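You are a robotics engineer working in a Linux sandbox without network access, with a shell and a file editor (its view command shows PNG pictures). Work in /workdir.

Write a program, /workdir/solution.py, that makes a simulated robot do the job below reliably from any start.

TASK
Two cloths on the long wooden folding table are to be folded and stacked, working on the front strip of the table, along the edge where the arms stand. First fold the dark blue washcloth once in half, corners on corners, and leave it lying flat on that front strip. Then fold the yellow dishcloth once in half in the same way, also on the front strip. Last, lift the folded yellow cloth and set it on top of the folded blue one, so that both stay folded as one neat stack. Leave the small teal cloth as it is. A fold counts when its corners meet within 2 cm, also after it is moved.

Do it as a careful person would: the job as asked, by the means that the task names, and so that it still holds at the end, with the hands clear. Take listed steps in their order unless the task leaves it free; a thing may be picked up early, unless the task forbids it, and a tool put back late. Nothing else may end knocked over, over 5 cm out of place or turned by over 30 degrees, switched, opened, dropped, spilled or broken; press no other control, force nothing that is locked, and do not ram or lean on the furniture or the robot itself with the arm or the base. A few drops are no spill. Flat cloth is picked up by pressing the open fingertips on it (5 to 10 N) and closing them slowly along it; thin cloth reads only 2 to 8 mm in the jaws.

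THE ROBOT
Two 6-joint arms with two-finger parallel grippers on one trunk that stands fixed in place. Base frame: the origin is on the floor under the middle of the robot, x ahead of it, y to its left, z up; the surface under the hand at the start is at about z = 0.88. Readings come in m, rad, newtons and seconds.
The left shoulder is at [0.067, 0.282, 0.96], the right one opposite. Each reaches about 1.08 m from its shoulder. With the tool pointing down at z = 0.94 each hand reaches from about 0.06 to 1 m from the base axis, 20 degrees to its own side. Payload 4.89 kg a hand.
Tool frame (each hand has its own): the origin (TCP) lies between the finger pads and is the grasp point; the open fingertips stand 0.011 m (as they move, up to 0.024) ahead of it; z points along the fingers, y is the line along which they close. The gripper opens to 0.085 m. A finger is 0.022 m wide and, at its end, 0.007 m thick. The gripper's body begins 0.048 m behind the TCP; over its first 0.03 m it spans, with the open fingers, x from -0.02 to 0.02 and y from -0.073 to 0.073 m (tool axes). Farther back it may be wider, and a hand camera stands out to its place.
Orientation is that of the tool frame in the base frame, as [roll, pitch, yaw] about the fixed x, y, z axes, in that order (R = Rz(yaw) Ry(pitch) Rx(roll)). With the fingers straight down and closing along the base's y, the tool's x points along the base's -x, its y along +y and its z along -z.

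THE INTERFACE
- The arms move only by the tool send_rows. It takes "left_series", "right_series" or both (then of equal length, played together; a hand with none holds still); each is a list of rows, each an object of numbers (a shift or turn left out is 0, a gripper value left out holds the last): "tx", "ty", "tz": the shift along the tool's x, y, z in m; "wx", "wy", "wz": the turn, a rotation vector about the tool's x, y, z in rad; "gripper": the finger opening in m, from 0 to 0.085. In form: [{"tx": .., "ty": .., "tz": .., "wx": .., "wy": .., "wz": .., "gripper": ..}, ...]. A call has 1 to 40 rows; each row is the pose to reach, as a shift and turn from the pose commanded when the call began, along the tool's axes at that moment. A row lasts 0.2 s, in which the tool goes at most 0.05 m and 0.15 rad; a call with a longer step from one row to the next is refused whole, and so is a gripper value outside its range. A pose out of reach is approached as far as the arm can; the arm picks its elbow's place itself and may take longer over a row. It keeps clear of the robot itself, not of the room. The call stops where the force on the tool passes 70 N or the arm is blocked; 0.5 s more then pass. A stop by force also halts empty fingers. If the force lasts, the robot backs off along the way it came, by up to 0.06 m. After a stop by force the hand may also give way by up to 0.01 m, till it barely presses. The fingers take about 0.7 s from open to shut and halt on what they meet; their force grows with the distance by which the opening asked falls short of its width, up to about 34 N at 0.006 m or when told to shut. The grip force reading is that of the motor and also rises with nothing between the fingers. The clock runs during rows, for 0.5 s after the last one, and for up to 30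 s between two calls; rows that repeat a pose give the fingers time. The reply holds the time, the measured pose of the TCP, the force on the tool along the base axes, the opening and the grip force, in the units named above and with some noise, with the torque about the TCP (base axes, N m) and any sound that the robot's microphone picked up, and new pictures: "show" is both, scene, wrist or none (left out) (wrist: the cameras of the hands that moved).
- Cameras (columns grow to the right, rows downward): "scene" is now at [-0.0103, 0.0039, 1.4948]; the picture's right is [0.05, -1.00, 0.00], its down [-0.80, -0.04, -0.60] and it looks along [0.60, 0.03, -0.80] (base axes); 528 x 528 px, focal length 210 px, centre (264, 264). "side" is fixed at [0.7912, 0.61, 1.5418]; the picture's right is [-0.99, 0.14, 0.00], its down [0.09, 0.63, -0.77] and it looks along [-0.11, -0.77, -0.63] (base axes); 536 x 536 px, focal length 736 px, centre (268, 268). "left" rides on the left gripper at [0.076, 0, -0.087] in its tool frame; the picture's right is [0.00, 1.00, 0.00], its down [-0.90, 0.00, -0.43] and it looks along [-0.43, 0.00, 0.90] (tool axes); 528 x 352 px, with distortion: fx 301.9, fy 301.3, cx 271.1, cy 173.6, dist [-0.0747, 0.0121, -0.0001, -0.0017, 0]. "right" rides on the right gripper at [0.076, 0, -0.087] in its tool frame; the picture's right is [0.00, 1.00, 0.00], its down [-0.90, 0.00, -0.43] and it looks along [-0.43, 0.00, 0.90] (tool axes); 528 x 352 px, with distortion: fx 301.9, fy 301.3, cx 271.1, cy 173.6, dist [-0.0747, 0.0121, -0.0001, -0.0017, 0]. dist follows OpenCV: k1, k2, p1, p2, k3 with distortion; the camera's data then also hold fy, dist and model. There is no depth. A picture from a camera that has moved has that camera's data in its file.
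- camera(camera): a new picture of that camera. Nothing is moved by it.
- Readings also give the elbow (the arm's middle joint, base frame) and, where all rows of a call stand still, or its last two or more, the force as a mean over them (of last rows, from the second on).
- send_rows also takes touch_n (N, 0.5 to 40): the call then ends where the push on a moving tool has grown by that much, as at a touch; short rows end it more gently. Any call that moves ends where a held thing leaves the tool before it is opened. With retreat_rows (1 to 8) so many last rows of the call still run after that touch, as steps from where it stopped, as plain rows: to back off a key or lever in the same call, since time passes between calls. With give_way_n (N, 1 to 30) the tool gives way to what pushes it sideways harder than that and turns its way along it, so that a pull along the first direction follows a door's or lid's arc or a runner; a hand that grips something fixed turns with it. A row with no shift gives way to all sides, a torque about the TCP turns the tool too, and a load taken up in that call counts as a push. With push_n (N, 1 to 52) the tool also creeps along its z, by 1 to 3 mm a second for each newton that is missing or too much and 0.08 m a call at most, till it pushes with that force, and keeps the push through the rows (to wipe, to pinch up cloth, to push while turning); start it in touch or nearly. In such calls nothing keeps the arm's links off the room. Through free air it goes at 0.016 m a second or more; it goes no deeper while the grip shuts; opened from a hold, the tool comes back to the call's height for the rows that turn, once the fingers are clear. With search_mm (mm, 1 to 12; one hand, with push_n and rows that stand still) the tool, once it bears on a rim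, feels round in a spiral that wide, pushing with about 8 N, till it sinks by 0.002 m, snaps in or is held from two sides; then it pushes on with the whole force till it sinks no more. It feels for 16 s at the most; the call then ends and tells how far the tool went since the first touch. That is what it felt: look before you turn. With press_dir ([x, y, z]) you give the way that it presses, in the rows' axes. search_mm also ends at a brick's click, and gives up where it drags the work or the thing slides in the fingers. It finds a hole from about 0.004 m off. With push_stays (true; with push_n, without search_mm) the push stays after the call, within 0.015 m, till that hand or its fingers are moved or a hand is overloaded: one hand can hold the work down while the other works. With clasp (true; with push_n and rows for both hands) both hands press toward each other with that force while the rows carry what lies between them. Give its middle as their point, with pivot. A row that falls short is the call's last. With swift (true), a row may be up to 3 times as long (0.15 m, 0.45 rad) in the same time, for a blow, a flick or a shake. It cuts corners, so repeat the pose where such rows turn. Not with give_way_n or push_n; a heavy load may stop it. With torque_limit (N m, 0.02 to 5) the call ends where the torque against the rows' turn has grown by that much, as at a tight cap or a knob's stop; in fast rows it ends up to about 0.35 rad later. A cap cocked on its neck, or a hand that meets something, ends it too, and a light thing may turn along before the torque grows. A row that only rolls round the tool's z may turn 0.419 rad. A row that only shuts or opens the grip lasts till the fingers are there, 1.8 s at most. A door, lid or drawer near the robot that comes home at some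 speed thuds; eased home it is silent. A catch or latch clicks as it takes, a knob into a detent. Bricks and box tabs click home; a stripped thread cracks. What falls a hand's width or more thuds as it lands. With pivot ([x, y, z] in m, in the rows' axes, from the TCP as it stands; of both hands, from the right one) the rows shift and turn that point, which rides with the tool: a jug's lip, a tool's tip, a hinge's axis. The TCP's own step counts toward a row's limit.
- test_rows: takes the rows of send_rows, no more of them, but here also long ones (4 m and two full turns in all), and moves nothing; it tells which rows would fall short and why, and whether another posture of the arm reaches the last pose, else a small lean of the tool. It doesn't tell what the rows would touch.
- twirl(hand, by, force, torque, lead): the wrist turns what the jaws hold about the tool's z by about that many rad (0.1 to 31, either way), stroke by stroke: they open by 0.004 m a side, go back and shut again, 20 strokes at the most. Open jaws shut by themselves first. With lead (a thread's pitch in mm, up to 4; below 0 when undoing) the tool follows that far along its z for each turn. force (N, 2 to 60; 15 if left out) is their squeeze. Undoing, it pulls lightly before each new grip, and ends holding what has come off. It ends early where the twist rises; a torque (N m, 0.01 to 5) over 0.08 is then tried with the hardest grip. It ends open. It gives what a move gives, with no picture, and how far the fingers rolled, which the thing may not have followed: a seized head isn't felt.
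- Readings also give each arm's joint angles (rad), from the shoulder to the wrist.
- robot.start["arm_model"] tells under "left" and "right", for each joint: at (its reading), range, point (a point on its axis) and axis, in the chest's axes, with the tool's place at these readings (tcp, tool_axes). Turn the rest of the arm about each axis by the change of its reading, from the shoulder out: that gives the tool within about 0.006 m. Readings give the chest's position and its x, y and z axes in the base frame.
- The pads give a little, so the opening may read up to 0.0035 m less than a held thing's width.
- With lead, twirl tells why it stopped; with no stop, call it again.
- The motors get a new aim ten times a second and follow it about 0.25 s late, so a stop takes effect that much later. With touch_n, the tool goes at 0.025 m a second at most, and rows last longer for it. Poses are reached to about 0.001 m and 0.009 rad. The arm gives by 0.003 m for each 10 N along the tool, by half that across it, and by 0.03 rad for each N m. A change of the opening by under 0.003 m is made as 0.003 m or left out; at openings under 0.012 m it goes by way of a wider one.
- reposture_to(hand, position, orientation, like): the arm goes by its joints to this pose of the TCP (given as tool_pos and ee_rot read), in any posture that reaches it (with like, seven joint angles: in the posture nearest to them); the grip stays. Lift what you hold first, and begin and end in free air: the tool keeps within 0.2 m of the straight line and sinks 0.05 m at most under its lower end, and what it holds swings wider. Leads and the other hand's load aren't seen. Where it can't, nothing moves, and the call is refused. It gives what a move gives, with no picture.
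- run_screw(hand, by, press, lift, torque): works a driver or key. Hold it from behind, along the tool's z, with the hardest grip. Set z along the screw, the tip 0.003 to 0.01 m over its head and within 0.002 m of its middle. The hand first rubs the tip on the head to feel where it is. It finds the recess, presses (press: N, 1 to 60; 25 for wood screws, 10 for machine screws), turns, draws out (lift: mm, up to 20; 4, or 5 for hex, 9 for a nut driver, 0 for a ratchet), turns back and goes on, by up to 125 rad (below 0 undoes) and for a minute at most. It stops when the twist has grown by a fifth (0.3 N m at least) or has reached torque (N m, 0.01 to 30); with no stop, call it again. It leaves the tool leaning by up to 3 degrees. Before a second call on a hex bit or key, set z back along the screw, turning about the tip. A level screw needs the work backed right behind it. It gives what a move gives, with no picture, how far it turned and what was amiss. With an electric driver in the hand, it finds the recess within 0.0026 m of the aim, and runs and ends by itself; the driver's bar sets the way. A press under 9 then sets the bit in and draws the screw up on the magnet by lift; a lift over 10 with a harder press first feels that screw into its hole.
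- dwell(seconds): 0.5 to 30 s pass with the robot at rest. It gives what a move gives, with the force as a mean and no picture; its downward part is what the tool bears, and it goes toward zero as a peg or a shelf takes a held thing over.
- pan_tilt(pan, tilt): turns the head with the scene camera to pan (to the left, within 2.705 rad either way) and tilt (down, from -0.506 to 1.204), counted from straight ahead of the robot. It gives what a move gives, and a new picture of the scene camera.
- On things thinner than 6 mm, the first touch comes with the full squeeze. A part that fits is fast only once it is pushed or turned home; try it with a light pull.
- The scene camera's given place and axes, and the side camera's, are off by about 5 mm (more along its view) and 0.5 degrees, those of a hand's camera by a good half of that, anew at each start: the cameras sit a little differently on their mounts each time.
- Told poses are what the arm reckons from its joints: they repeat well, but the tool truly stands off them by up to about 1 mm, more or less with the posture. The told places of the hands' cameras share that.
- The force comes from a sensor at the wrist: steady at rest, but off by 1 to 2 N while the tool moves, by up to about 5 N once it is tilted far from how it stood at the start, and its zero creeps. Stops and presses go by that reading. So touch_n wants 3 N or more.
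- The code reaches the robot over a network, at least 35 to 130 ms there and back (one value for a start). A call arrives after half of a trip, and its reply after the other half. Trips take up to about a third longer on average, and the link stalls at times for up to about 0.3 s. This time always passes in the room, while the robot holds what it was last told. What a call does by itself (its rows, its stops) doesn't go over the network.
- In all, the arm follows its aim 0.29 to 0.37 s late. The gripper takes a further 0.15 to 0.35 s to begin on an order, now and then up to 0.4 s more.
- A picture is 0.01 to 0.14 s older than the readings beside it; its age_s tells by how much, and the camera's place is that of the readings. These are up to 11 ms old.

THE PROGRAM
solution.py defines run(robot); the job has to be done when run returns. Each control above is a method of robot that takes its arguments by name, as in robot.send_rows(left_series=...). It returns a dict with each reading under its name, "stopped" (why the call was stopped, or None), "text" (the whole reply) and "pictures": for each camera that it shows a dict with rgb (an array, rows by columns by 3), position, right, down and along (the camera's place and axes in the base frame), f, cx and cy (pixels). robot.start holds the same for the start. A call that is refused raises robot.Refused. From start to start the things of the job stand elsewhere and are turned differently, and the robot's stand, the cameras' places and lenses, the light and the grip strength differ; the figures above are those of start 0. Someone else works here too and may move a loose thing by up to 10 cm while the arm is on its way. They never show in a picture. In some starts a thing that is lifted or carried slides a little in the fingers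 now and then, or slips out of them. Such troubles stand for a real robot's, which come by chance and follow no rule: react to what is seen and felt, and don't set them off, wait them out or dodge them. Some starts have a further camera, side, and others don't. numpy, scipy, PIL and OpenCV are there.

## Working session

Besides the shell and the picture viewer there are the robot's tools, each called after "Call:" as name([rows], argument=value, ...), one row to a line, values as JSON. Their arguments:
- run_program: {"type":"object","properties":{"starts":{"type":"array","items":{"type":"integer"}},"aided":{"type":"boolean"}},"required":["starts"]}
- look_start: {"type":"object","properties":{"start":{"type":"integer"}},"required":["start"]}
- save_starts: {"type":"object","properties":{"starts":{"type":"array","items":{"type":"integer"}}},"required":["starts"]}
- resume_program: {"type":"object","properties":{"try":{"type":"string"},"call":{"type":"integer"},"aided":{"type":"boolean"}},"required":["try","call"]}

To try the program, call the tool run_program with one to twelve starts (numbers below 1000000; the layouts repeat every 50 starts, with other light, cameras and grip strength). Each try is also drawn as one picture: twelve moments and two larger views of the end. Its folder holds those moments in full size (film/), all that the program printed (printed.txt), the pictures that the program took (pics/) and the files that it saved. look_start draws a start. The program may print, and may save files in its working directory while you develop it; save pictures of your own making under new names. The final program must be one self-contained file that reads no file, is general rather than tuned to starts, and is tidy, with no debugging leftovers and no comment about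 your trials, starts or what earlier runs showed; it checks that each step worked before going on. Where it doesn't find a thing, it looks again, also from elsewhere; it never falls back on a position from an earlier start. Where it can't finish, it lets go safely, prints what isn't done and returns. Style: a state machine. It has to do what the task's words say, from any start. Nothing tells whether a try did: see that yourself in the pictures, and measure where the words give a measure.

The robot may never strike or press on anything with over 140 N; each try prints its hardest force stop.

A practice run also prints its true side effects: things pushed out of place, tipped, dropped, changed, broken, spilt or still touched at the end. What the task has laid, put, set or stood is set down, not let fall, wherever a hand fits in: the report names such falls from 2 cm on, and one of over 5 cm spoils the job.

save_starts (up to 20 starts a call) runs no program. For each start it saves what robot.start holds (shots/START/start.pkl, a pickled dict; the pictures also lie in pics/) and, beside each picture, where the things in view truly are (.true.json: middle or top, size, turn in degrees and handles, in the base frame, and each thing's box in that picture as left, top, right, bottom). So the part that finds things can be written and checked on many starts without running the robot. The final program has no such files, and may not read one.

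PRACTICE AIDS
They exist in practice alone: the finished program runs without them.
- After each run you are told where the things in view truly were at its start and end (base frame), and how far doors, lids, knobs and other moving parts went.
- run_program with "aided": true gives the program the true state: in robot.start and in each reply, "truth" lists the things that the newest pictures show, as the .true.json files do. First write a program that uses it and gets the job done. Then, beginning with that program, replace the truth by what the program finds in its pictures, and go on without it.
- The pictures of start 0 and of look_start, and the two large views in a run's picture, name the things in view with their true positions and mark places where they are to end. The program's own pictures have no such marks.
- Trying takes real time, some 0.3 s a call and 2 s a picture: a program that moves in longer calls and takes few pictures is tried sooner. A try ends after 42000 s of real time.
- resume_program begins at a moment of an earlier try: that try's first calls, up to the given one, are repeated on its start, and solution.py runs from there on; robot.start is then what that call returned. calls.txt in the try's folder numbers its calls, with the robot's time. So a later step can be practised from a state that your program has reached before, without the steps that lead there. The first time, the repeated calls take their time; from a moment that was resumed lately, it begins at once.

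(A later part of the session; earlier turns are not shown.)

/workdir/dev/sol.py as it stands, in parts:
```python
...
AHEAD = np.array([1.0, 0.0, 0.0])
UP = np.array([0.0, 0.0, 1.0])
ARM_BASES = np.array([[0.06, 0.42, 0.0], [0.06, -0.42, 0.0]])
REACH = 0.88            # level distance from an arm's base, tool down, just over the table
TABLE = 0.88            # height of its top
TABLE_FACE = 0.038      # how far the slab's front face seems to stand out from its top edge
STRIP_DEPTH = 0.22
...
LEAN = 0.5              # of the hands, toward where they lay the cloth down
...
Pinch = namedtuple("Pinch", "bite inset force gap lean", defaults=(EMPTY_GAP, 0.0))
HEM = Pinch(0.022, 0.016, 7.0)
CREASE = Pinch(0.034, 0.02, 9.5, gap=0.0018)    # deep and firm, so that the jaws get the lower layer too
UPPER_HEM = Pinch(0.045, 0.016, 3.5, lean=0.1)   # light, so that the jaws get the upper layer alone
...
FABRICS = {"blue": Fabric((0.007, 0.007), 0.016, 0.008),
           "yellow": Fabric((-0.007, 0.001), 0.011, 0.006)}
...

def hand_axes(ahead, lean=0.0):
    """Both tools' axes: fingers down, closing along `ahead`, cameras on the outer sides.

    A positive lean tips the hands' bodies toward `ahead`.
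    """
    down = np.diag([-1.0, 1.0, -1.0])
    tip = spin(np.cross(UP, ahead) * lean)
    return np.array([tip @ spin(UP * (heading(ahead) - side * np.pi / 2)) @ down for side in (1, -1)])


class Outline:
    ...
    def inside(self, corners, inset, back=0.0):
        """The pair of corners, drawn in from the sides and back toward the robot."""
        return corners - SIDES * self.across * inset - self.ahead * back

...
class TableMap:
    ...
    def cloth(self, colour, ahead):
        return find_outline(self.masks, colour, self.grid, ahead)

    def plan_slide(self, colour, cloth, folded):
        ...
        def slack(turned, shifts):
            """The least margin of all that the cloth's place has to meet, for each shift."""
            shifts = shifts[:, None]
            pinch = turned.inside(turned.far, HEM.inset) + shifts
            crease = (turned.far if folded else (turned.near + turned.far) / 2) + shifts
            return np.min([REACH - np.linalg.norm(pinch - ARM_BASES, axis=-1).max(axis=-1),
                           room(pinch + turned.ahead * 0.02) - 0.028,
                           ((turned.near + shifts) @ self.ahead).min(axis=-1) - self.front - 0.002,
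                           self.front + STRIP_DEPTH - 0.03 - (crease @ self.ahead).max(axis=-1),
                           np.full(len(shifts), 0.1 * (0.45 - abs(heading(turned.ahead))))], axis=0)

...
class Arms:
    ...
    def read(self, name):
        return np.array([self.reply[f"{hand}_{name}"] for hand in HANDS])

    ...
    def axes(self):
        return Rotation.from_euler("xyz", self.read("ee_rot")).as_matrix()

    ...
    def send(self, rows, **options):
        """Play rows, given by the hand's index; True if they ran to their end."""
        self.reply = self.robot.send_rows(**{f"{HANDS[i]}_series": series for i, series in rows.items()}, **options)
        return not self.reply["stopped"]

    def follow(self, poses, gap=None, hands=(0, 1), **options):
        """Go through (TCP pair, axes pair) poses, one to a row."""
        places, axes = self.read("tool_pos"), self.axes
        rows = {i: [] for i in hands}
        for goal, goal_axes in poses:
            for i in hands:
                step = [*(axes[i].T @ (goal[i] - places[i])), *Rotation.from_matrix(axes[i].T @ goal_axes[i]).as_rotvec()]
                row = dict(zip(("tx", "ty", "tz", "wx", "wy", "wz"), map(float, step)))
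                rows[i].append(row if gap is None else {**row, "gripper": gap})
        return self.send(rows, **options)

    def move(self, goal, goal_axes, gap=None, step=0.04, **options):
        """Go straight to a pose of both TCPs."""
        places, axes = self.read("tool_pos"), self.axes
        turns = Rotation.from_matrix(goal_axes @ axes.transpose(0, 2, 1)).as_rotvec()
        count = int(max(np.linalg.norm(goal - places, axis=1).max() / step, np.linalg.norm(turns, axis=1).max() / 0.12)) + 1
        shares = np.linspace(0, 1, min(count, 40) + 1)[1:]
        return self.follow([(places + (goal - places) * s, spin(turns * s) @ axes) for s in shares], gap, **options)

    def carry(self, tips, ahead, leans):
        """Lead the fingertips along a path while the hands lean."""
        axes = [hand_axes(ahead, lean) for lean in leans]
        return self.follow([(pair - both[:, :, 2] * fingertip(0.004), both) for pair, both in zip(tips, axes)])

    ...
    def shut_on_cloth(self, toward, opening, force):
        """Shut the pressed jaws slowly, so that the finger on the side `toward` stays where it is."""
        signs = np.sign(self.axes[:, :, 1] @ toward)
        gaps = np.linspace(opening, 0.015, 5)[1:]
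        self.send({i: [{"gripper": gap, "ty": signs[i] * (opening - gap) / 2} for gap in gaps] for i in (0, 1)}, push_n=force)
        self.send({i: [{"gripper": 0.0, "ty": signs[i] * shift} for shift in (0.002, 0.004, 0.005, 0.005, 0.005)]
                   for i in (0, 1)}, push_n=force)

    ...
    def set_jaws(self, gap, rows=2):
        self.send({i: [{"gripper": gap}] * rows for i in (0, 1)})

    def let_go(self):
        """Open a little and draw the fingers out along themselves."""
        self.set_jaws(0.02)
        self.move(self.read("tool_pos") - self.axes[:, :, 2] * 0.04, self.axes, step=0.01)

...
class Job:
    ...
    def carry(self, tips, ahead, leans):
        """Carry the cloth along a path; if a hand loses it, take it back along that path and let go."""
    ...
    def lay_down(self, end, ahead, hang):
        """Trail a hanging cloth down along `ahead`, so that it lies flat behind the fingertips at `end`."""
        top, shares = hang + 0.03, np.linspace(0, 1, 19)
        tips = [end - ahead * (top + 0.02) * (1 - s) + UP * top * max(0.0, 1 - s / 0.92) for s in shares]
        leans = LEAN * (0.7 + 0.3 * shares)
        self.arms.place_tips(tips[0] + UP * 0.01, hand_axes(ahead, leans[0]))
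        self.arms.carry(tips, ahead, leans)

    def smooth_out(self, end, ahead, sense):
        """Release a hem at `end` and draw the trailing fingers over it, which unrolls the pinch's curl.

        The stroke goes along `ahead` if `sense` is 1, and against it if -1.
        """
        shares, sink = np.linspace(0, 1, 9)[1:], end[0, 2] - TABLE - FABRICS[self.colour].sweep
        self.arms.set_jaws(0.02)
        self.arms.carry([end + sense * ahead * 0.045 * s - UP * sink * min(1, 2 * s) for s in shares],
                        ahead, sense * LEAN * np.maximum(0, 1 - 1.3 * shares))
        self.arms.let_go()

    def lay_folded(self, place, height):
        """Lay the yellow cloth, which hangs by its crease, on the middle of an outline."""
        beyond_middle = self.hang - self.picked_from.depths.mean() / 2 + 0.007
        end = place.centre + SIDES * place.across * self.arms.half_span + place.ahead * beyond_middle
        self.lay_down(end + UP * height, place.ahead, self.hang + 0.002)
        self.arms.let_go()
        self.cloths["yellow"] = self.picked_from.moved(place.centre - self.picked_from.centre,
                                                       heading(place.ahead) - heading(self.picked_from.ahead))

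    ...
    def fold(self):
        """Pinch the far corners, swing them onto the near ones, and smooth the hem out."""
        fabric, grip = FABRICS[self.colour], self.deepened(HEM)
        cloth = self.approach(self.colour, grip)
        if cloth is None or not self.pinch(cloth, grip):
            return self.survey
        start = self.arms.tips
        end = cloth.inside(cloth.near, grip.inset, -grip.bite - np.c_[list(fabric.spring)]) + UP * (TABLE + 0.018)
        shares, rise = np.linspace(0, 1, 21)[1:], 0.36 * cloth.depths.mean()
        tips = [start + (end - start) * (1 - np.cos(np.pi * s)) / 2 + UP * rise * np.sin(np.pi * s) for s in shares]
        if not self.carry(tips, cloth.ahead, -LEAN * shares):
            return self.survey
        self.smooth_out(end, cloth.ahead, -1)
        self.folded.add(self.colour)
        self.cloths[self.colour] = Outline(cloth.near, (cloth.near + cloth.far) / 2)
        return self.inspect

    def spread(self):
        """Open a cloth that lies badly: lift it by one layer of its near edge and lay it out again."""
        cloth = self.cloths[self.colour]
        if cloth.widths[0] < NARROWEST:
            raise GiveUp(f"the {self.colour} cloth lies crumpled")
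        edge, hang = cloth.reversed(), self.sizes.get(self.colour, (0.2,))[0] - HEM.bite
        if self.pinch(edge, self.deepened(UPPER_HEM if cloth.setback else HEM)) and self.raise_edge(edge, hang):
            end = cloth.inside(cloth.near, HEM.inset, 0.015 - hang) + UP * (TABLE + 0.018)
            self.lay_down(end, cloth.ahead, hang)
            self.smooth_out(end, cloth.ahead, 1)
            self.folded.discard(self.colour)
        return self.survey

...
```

```bash
cd /workdir/dev; cp sol.py sol_026.py; python3 - <<'E'
s=open('sol.py').read()
def rep(a,b):
    global s
    assert s.count(a)==1,a
    s=s.replace(a,b)
a=s.index('    def smooth_out('); b=s.index('    def lay_folded(')
s=s[:a]+'''    def smooth_out(self, way):
        """Release a hem and draw the trailing fingers over it along `way`, which unrolls the pinch's curl."""
        start, ahead = self.arms.tips, way * np.sign(way @ AHEAD)
        lean = -np.arcsin(np.mean(self.arms.axes[:, :, 2] @ ahead))
        shares, sink = np.linspace(0, 1, 9)[1:], start[:, 2:] - TABLE - FABRICS[self.colour].sweep
        self.arms.set_jaws(0.02)
        self.arms.carry([start + way * 0.045 * s - UP * sink * min(1, 2 * s) for s in shares],
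                        ahead, lean * np.maximum(0, 1 - 1.3 * shares))
        self.arms.let_go()

'''+s[b:]
rep('self.smooth_out(end, cloth.ahead, -1)','self.smooth_out(-cloth.ahead)')
rep('''            end = cloth.inside(cloth.near, HEM.inset, 0.015 - hang) + UP * (TABLE + 0.018)
            self.lay_down(end, cloth.ahead, hang)
            self.smooth_out(end, cloth.ahead, 1)
''','''            self.lay_down(cloth.inside(cloth.near, HEM.inset, 0.015 - hang) + UP * (TABLE + 0.018), cloth.ahead, hang)
            self.smooth_out(cloth.ahead)
''')
rep('''        leans = LEAN * (0.7 + 0.3 * shares)
''','''        leans = np.clip(spare_reach(end) / WRIST, 0, LEAN) * (0.7 + 0.3 * shares)
''')
rep('''TABLE = 0.88            # height of its top
''','''WRIST = 0.25            # reach that is lost for each radian that a hand leans away from the robot
TABLE = 0.88            # height of the table's top
''')
rep('''def hand_axes(ahead, lean=0.0):''','''def spare_reach(pairs):
    """How much farther than a pair of points, or than each of many pairs, both hands could go."""
    return REACH - np.linalg.norm((pairs - ARM_BASES)[..., :2], axis=-1).max(axis=-1)


def hand_axes(ahead, lean=0.0):''')
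rep('''np.min([REACH - np.linalg.norm(pinch - ARM_BASES, axis=-1).max(axis=-1),''','''np.min([spare_reach(pinch),''')
open('sol.py','w').write(s)
E
sed -n '/^class Job/,$p' sol.py; awk 'length>120{print FILENAME": "FNR": "length}' sol.py
```

```text
class Job:
    """The state machine: each state is a method that returns the next one."""

    def __init__(self, robot):
        self.robot, self.arms = robot, Arms(robot)
        self.steps = ["fold blue", "fold yellow", "stack"]
        self.camera_offsets = [0.0, 0.0]
        self.cloths = {}            # each cloth's latest outline
        self.sizes = {}             # each cloth's depth and width when it lies open
        self.folded = set()         # the cloths whose far corners have been laid on the near ones
        self.picked_from = None     # the outline that the folded yellow cloth had on the table
        self.hang = 0.0             # how much of it hangs under the fingers
        self.extra_bite = 0.0       # grows with each pinch that misses
        self.slide_plan = None
        self.visits = Counter()

    @property
    def colour(self):
        return "blue" if self.steps[0] == "fold blue" else "yellow"

    def run(self):
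        state = self.survey
        while state:
            self.visits[state, self.steps[0]] += 1
            if self.visits[state, self.steps[0]] > TRIES * (4 if state in (self.survey, self.inspect) else 1):
                raise GiveUp(f"too many tries at '{state.__name__}'")
            state = state()

    def finish(self):
        """Set down whatever is held, let go, and take the hands clear."""
        if self.arms.holding().any():
            self.arms.place_tips(self.arms.tips * [1, 1, 0] + UP * (TABLE + 0.025), self.arms.axes)
            self.arms.let_go()
        self.park()

    # -- looking

    def park(self):
        """Lift both hands, then take them aside, clear of the head camera's view."""
        places = self.arms.read("tool_pos")
        if places[:, 2].min() < TABLE + 0.1:
            places[:, 2] = np.maximum(places[:, 2], TABLE + 0.11)
            self.arms.move(places, self.arms.axes)
        self.arms.move(np.array([0.55, 0.0, TABLE + 0.26]) + SIDES * [0, 0.22, 0], hand_axes(AHEAD))

    def hand_pictures(self, calibrate=False):
        """Both hand cameras' pictures, with their places corrected; to calibrate, the jaws have to be shut."""
        pictures = [self.arms.picture(hand) for hand in HANDS]
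        if calibrate:
            self.camera_offsets = [finger_offset(picture) for picture in pictures]
        return [{**picture, "position": picture["position"] + offset * np.array(picture["right"])}
                for picture, offset in zip(pictures, self.camera_offsets)]

    def look_at(self, colour, height=TABLE + 0.004, half_span=0.068):
        """Measure a cloth from above with the hand cameras; None if it is not near where it was last seen."""
        for _ in range(3):
            cloth = self.cloths[colour]
            self.arms.move(cloth.centre + SIDES * cloth.across * half_span + UP * (TABLE + 0.17),
                           hand_axes(cloth.ahead), 0.0, step=0.03)
            pictures = self.hand_pictures(calibrate=cloth.depths.min() > 0.15)
            masks, grid = hand_masks(pictures, cloth, height)
            seen = find_outline(masks, colour, grid, cloth.ahead)
            if seen is None:
                return None
            seen.setback = max(hem_setback(picture, corner, seen.ahead, -side * seen.across, height)
                               for picture, corner, side in zip(pictures, seen.near, SIDES))
            self.cloths[colour] = seen
            if seen.whole and np.linalg.norm(seen.centre - cloth.centre) < 0.03:
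                return seen
        return None

    def is_open(self, colour, cloth):
        depth, width = self.sizes.get(colour, (cloth.depths.mean(), cloth.widths.mean()))
        return cloth.is_even() and min(depth, width) > NARROWEST and cloth.area > 0.85 * depth * width

    def is_halved(self, colour, cloth):
        depth, width = self.sizes[colour]
        return cloth.depths.max() < depth / 2 + FABRICS[colour].play and abs(cloth.widths[0] - width) < 0.014

    def is_folded(self, colour, cloth, setback):
        """Corners meet if the cloth is half as deep and no wider, and the lower layer does not stick out."""
        return (colour in self.folded and self.is_halved(colour, cloth) and cloth.is_even()
                and cloth.area > 0.35 * np.prod(self.sizes[colour]) and cloth.setback < setback)

    # -- handling

    def approach(self, colour, grip):
        """Hover over the far corners and measure them once more; None if they are no longer there."""
        cloth, opening = self.cloths[colour], grip.bite + BEYOND_EDGE
        above = cloth.inside(cloth.far, grip.inset, grip.bite - opening / 2) + UP * (TABLE + 0.085)
        self.arms.move(above, hand_axes(cloth.ahead), opening)
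        masks, grid = hand_masks(self.hand_pictures(), cloth, TABLE + 0.004)
        corners = []
        for corner, side in zip(cloth.far, SIDES):
            found = largest_blob(masks[colour] & (np.linalg.norm(grid - corner, axis=-1) < 0.05), masks["table"])
            if found is None:
                return None
            corners.append(find_corner(grid[found[1]], cloth.ahead, side * cloth.across))
        if np.linalg.norm(corners - cloth.far, axis=1).max() > 0.012:
            return None
        return Outline(cloth.near, np.array(corners))

    def deepened(self, grip):
        return grip._replace(bite=grip.bite + self.extra_bite)

    def gather(self, cloth, grip, tips, opening):
        """Press the open fingertips down from `tips` and shut them; True if both hands have the cloth."""
        if (self.arms.place_tips(tips, hand_axes(np.cross(cloth.across, UP), grip.lean), opening)
                and self.arms.press(grip.force) and self.arms.tips[:, 2].max() < TABLE + 0.012):
            self.arms.shut_on_cloth(-cloth.ahead, opening, grip.force)
            if self.arms.holding(grip.gap).all():
                return True
        self.arms.let_go()
        self.extra_bite = min(self.extra_bite + 0.003, 0.006)
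        return False

    def pinch(self, cloth, grip):
        """Pinch up the outline's far edge next to both corners."""
        opening = grip.bite + BEYOND_EDGE
        tips = cloth.inside(cloth.far, grip.inset, grip.bite - opening / 2) + UP * (TABLE + 0.02)
        return self.gather(cloth, grip, tips, opening)

    def pinch_more(self, cloth, grip):
        """Loosen the jaws around the pinched cloth and gather a little more of it."""
        tips = self.arms.tips * [1, 1, 0] - cloth.ahead * 0.002 + UP * (TABLE + 0.012)
        self.arms.move(self.arms.read("tool_pos") + UP * 0.008, self.arms.axes, 0.012, step=0.004)
        return self.gather(cloth, grip, tips, 0.03)

    def carry(self, tips, ahead, leans):
        """Carry the cloth along a path; if a hand loses it, take it back along that path and let go."""
        start = self.arms.tips
        if self.arms.carry(tips, ahead, leans) and self.arms.holding().all():
            return True
        reached = np.linalg.norm(np.array(tips) - self.arms.tips, axis=-1).sum(axis=-1).argmin()
        self.arms.carry([*tips[:reached][::-1], start + UP * 0.005], ahead, [*leans[:reached][::-1], 0.0])
        self.arms.let_go()
        return False

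    def raise_edge(self, cloth, hang):
        """Lift the pinched far edge until the cloth hangs under it; True if both hands still have it."""
        start, angles = self.arms.tips, np.linspace(0, np.pi / 2, 15)[1:]
        tips = [start - cloth.ahead * 0.7 * hang * (1 - np.cos(a)) + UP * (hang + 0.06) * np.sin(a) for a in angles]
        return self.carry(tips, np.cross(cloth.across, UP), np.zeros(len(tips)))

    def lay_down(self, end, ahead, hang):
        """Trail a hanging cloth down along `ahead`, so that it lies flat behind the fingertips at `end`."""
        top, shares = hang + 0.03, np.linspace(0, 1, 19)
        tips = [end - ahead * (top + 0.02) * (1 - s) + UP * top * max(0.0, 1 - s / 0.92) for s in shares]
        leans = np.clip(spare_reach(end) / WRIST, 0, LEAN) * (0.7 + 0.3 * shares)
        self.arms.place_tips(tips[0] + UP * 0.01, hand_axes(ahead, leans[0]))
        self.arms.carry(tips, ahead, leans)

    def smooth_out(self, way):
        """Release a hem and draw the trailing fingers over it along `way`, which unrolls the pinch's curl."""
        start, ahead = self.arms.tips, way * np.sign(way @ AHEAD)
        lean = -np.arcsin(np.mean(self.arms.axes[:, :, 2] @ ahead))
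        shares, sink = np.linspace(0, 1, 9)[1:], start[:, 2:] - TABLE - FABRICS[self.colour].sweep
        self.arms.set_jaws(0.02)
        self.arms.carry([start + way * 0.045 * s - UP * sink * min(1, 2 * s) for s in shares],
                        ahead, lean * np.maximum(0, 1 - 1.3 * shares))
        self.arms.let_go()

    def lay_folded(self, place, height):
        """Lay the yellow cloth, which hangs by its crease, on the middle of an outline."""
        beyond_middle = self.hang - self.picked_from.depths.mean() / 2 + 0.007
        end = place.centre + SIDES * place.across * self.arms.half_span + place.ahead * beyond_middle
        self.lay_down(end + UP * height, place.ahead, self.hang + 0.002)
        self.arms.let_go()
        self.cloths["yellow"] = self.picked_from.moved(place.centre - self.picked_from.centre,
                                                       heading(place.ahead) - heading(self.picked_from.ahead))

    # -- states

    def survey(self):
        """Find the cloths with the head camera, turning the head if need be, and see if they lie well."""
        self.park()
        colours = ("blue", "yellow") if self.steps[0] == "stack" else (self.colour,)
        for pan in (None, 0.0, 0.5, -0.5):
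            if pan is not None:
                self.robot.pan_tilt(pan=pan, tilt=0.85)
            table = TableMap(self.arms.picture("scene"))
            found = {c: table.cloth(c, self.cloths[c].ahead if c in self.cloths else AHEAD) for c in colours}
            missing = [c for c, cloth in found.items() if cloth is None or not cloth.whole]
            if not missing:
                break
        else:
            raise GiveUp(f"the {missing[0]} cloth is not to be seen")
        self.cloths.update(found)
        if len(found) == 2 and np.linalg.norm(found["blue"].centre - found["yellow"].centre) < 0.1:
            return self.check_stack
        for colour, cloth in found.items():
            plan = table.plan_slide(colour, cloth, folded=cloth.depths.max() < 0.13)
            if plan and self.visits[self.slide, self.steps[0]] < TRIES:
                self.slide_plan = (cloth, *plan)
                return self.slide
        return self.inspect

    def slide(self):
        """Press on the cloth's middle with one open hand and draw it to a better place."""
        cloth, shift, turn = self.slide_plan
        hand = int(cloth.centre[1] < 0)
        goal, axes = self.arms.read("tool_pos"), self.arms.axes
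        axes[hand] = hand_axes(cloth.ahead)[hand]
        opening = float(np.clip(cloth.depths.min() - 0.05, 0.02, WIDE_OPEN))
        for height, step in ((0.08, 0.04), (0.018, 0.02)):
            goal[hand] = cloth.centre + UP * (TABLE + fingertip(opening) + height)
            self.arms.move(goal, axes, opening, step, hands=(hand,))
        if self.arms.press(SLIDE_FORCE, hands=(hand,)):
            axes[hand] = spin(UP * turn) @ axes[hand]
            self.arms.move(self.arms.read("tool_pos") + shift, axes, step=0.01, hands=(hand,), push_n=SLIDE_FORCE)
        return self.survey

    def inspect(self):
        """Look closely at the cloth in work and choose by how it lies: folded, open or neither."""
        colour = self.colour
        cloth = self.look_at(colour)
        if cloth is None:
            return self.survey
        if self.is_folded(colour, cloth, FRESH_SETBACK):
            if self.steps[0] == "stack":
                return self.grasp_crease
            self.steps.pop(0)
            self.extra_bite = 0.0
            return self.survey
        if self.steps[0] == "stack":
            self.steps.insert(0, "fold yellow")
        if self.is_open(colour, cloth):
            self.sizes.setdefault(colour, (cloth.depths.mean(), cloth.widths.mean()))
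            return self.fold
        return self.spread

    def fold(self):
        """Pinch the far corners, swing them onto the near ones, and smooth the hem out."""
        fabric, grip = FABRICS[self.colour], self.deepened(HEM)
        cloth = self.approach(self.colour, grip)
        if cloth is None or not self.pinch(cloth, grip):
            return self.survey
        start = self.arms.tips
        end = cloth.inside(cloth.near, grip.inset, -grip.bite - np.c_[list(fabric.spring)]) + UP * (TABLE + 0.018)
        shares, rise = np.linspace(0, 1, 21)[1:], 0.36 * cloth.depths.mean()
        tips = [start + (end - start) * (1 - np.cos(np.pi * s)) / 2 + UP * rise * np.sin(np.pi * s) for s in shares]
        if not self.carry(tips, cloth.ahead, -LEAN * shares):
            return self.survey
        self.smooth_out(-cloth.ahead)
        self.folded.add(self.colour)
        self.cloths[self.colour] = Outline(cloth.near, (cloth.near + cloth.far) / 2)
        return self.inspect

    def spread(self):
        """Open a cloth that lies badly: lift it by one layer of its near edge and lay it out again."""
        cloth = self.cloths[self.colour]
        if cloth.widths[0] < NARROWEST:
            raise GiveUp(f"the {self.colour} cloth lies crumpled")
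        edge, hang = cloth.reversed(), self.sizes.get(self.colour, (0.2,))[0] - HEM.bite
        if self.pinch(edge, self.deepened(UPPER_HEM if cloth.setback else HEM)) and self.raise_edge(edge, hang):
            self.lay_down(cloth.inside(cloth.near, HEM.inset, 0.015 - hang) + UP * (TABLE + 0.018), cloth.ahead, hang)
            self.smooth_out(cloth.ahead)
            self.folded.discard(self.colour)
        return self.survey

    def grasp_crease(self):
        """Pinch the folded yellow cloth at both ends of its crease and lift it."""
        grip = self.deepened(CREASE)
        cloth = self.approach("yellow", grip)
        if cloth is None or not self.pinch(cloth, grip):
            return self.survey
        if self.arms.read("finger_gap").max() > LOOP_GAP and not self.pinch_more(cloth, grip):
            return self.survey
        self.picked_from, self.hang = self.cloths["yellow"], np.mean((self.arms.tips - cloth.near) @ cloth.ahead)
        return self.stack if self.raise_edge(cloth, self.hang) else self.survey

    def stack(self):
        """Carry the yellow cloth over the blue one and lay it there; if in doubt, lay it back."""
        base = self.look_at("blue", half_span=self.arms.half_span)
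        if base is not None and self.arms.holding().all():
            if self.is_halved("blue", base):
                self.lay_folded(base, TABLE + 0.022)
                return self.check_stack
            self.steps.insert(0, "fold blue")
        self.lay_folded(self.picked_from, TABLE + 0.014)
        return self.survey

    def check_stack(self):
        """The yellow cloth has to lie folded, square and in the middle on the blue one."""
        cloth, base = self.look_at("yellow", height=TABLE + 0.016), self.cloths["blue"]
        if cloth is None:
            return self.survey
        if not self.is_folded("yellow", cloth, FINAL_SETBACK):
            raise GiveUp("the yellow cloth's corners have come apart on the stack")
        if np.linalg.norm(cloth.centre - base.centre) > 0.025 or abs(cloth.across @ base.ahead) > 0.2:
            raise GiveUp("the yellow cloth lies askew on the blue one")
        self.steps.pop(0)
        return None


def run(robot):
    job = Job(robot)
    try:
        job.run()
    except (GiveUp, robot.Refused) as reason:
        print(f"Not done: {', '.join(job.steps)} ({reason}).")
    job.finish()
sol.py: 351: 122
sol.py: 360: 124
sol.py: 384: 126
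```

```bash
cd /workdir/dev; python3 - <<'E'
s=open('sol.py').read()
def rep(a,b):
    global s
    assert s.count(a)==1,a
    s=s.replace(a,b)
rep('''                step = [*(axes[i].T @ (goal[i] - places[i])), *Rotation.from_matrix(axes[i].T @ goal_axes[i]).as_rotvec()]
                row = dict(zip(("tx", "ty", "tz", "wx", "wy", "wz"), map(float, step)))
''','''                shift = axes[i].T @ (goal[i] - places[i])
                turn = Rotation.from_matrix(axes[i].T @ goal_axes[i]).as_rotvec()
                row = dict(zip(("tx", "ty", "tz", "wx", "wy", "wz"), map(float, (*shift, *turn))))
''')
rep('''        count = int(max(np.linalg.norm(goal - places, axis=1).max() / step, np.linalg.norm(turns, axis=1).max() / 0.12)) + 1
        shares = np.linspace(0, 1, min(count, 40) + 1)[1:]
''','''        count = max(np.linalg.norm(goal - places, axis=1).max() / step, np.linalg.norm(turns, axis=1).max() / 0.12)
        shares = np.linspace(0, 1, min(int(count) + 1, 40) + 1)[1:]
''')
rep('''        self.send({i: [{"gripper": gap, "ty": signs[i] * (opening - gap) / 2} for gap in gaps] for i in (0, 1)}, push_n=force)
''','''        self.send({i: [{"gripper": gap, "ty": signs[i] * (opening - gap) / 2} for gap in gaps]
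                   for i in (0, 1)}, push_n=force)
''')
rep('''HEM = Pinch(0.022, 0.016, 7.0)
CREASE = Pinch(0.034, 0.02, 9.5, gap=0.0018)    # deep''','''HEM = Pinch(0.022, 0.016, 7.0)
CREASE = Pinch(0.034, 0.02, 9.5, gap=0.0018)     # deep''')
open('sol.py','w').write(s)
E
awk 'length>120{print FILENAME": "FNR": "length}' sol.py; python3 -m pyflakes sol.py 2>&1 | head; sed -n 1,52p sol.py; cp sol.py ../solution.py; python3 -m py_compile ../solution.py; wc -l ../solution.py
```

```text
python3.13: No module named pyflakes
"""Fold the blue cloth, fold the yellow cloth, and stack the yellow one on the blue one.

Both hands work side by side. They pinch a cloth at its two far corners and lay these on the
near ones; the folded yellow cloth is carried by its crease. The head camera finds the cloths
and the free table, the hand cameras measure the corners. Pairs of points are arrays with the
left hand's row first; points on the table have z = 0, and heights are added where needed.
"""
from collections import Counter, namedtuple

import cv2
import numpy as np
from scipy.spatial.transform import Rotation

HANDS = ("left", "right")
SIDES = np.array([[1.0], [-1.0]])
AHEAD = np.array([1.0, 0.0, 0.0])
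UP = np.array([0.0, 0.0, 1.0])

ARM_BASES = np.array([[0.06, 0.42, 0.0], [0.06, -0.42, 0.0]])
REACH = 0.88            # level distance from an arm's base, tool down, just over the table
WRIST = 0.25            # reach that is lost for each radian that a hand leans away from the robot
TABLE = 0.88            # height of the table's top
TABLE_FACE = 0.038      # how far the slab's front face seems to stand out from its top edge
STRIP_DEPTH = 0.22

WIDE_OPEN = 0.085
EMPTY_GAP = 0.0012      # jaws that read less hold nothing
LOOP_GAP = 0.0061       # jaws that read more on a crease may hold a loop of the upper layer alone
NARROWEST = 0.145       # cloth that has room for both hands side by side
BEYOND_EDGE = 0.012     # from the cloth's edge to the outer finger, before a pinch
SLIDE_FORCE = 5.0
LEAN = 0.5              # of the hands, toward where they lay the cloth down
FRESH_SETBACK = 0.0115  # how far the upper hem may lie behind the lower one, just after a fold
FINAL_SETBACK = 0.0185  # and in the stack
TRIES = 4

# bite: cloth between the inner finger and the edge; inset: from the cloth's side to the finger's middle;
# gap: the least that the jaws read when they have it all; lean: raises the finger on the robot's side.
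Pinch = namedtuple("Pinch", "bite inset force gap lean", defaults=(EMPTY_GAP, 0.0))
HEM = Pinch(0.022, 0.016, 7.0)
CREASE = Pinch(0.034, 0.02, 9.5, gap=0.0018)     # deep and firm, so that the jaws get the lower layer too
UPPER_HEM = Pinch(0.045, 0.016, 3.5, lean=0.1)   # light, so that the jaws get the upper layer alone

# spring: how much farther than its length a released hem falls, left and right;
# sweep: the height of the finger that smooths the hem; play: how much deeper than half a good fold may look.
Fabric = namedtuple("Fabric", "spring sweep play")
FABRICS = {"blue": Fabric((0.007, 0.007), 0.016, 0.008),
           "yellow": Fabric((-0.007, 0.001), 0.011, 0.006)}


class GiveUp(Exception):
    """The job cannot be finished."""
709 ../solution.py
```

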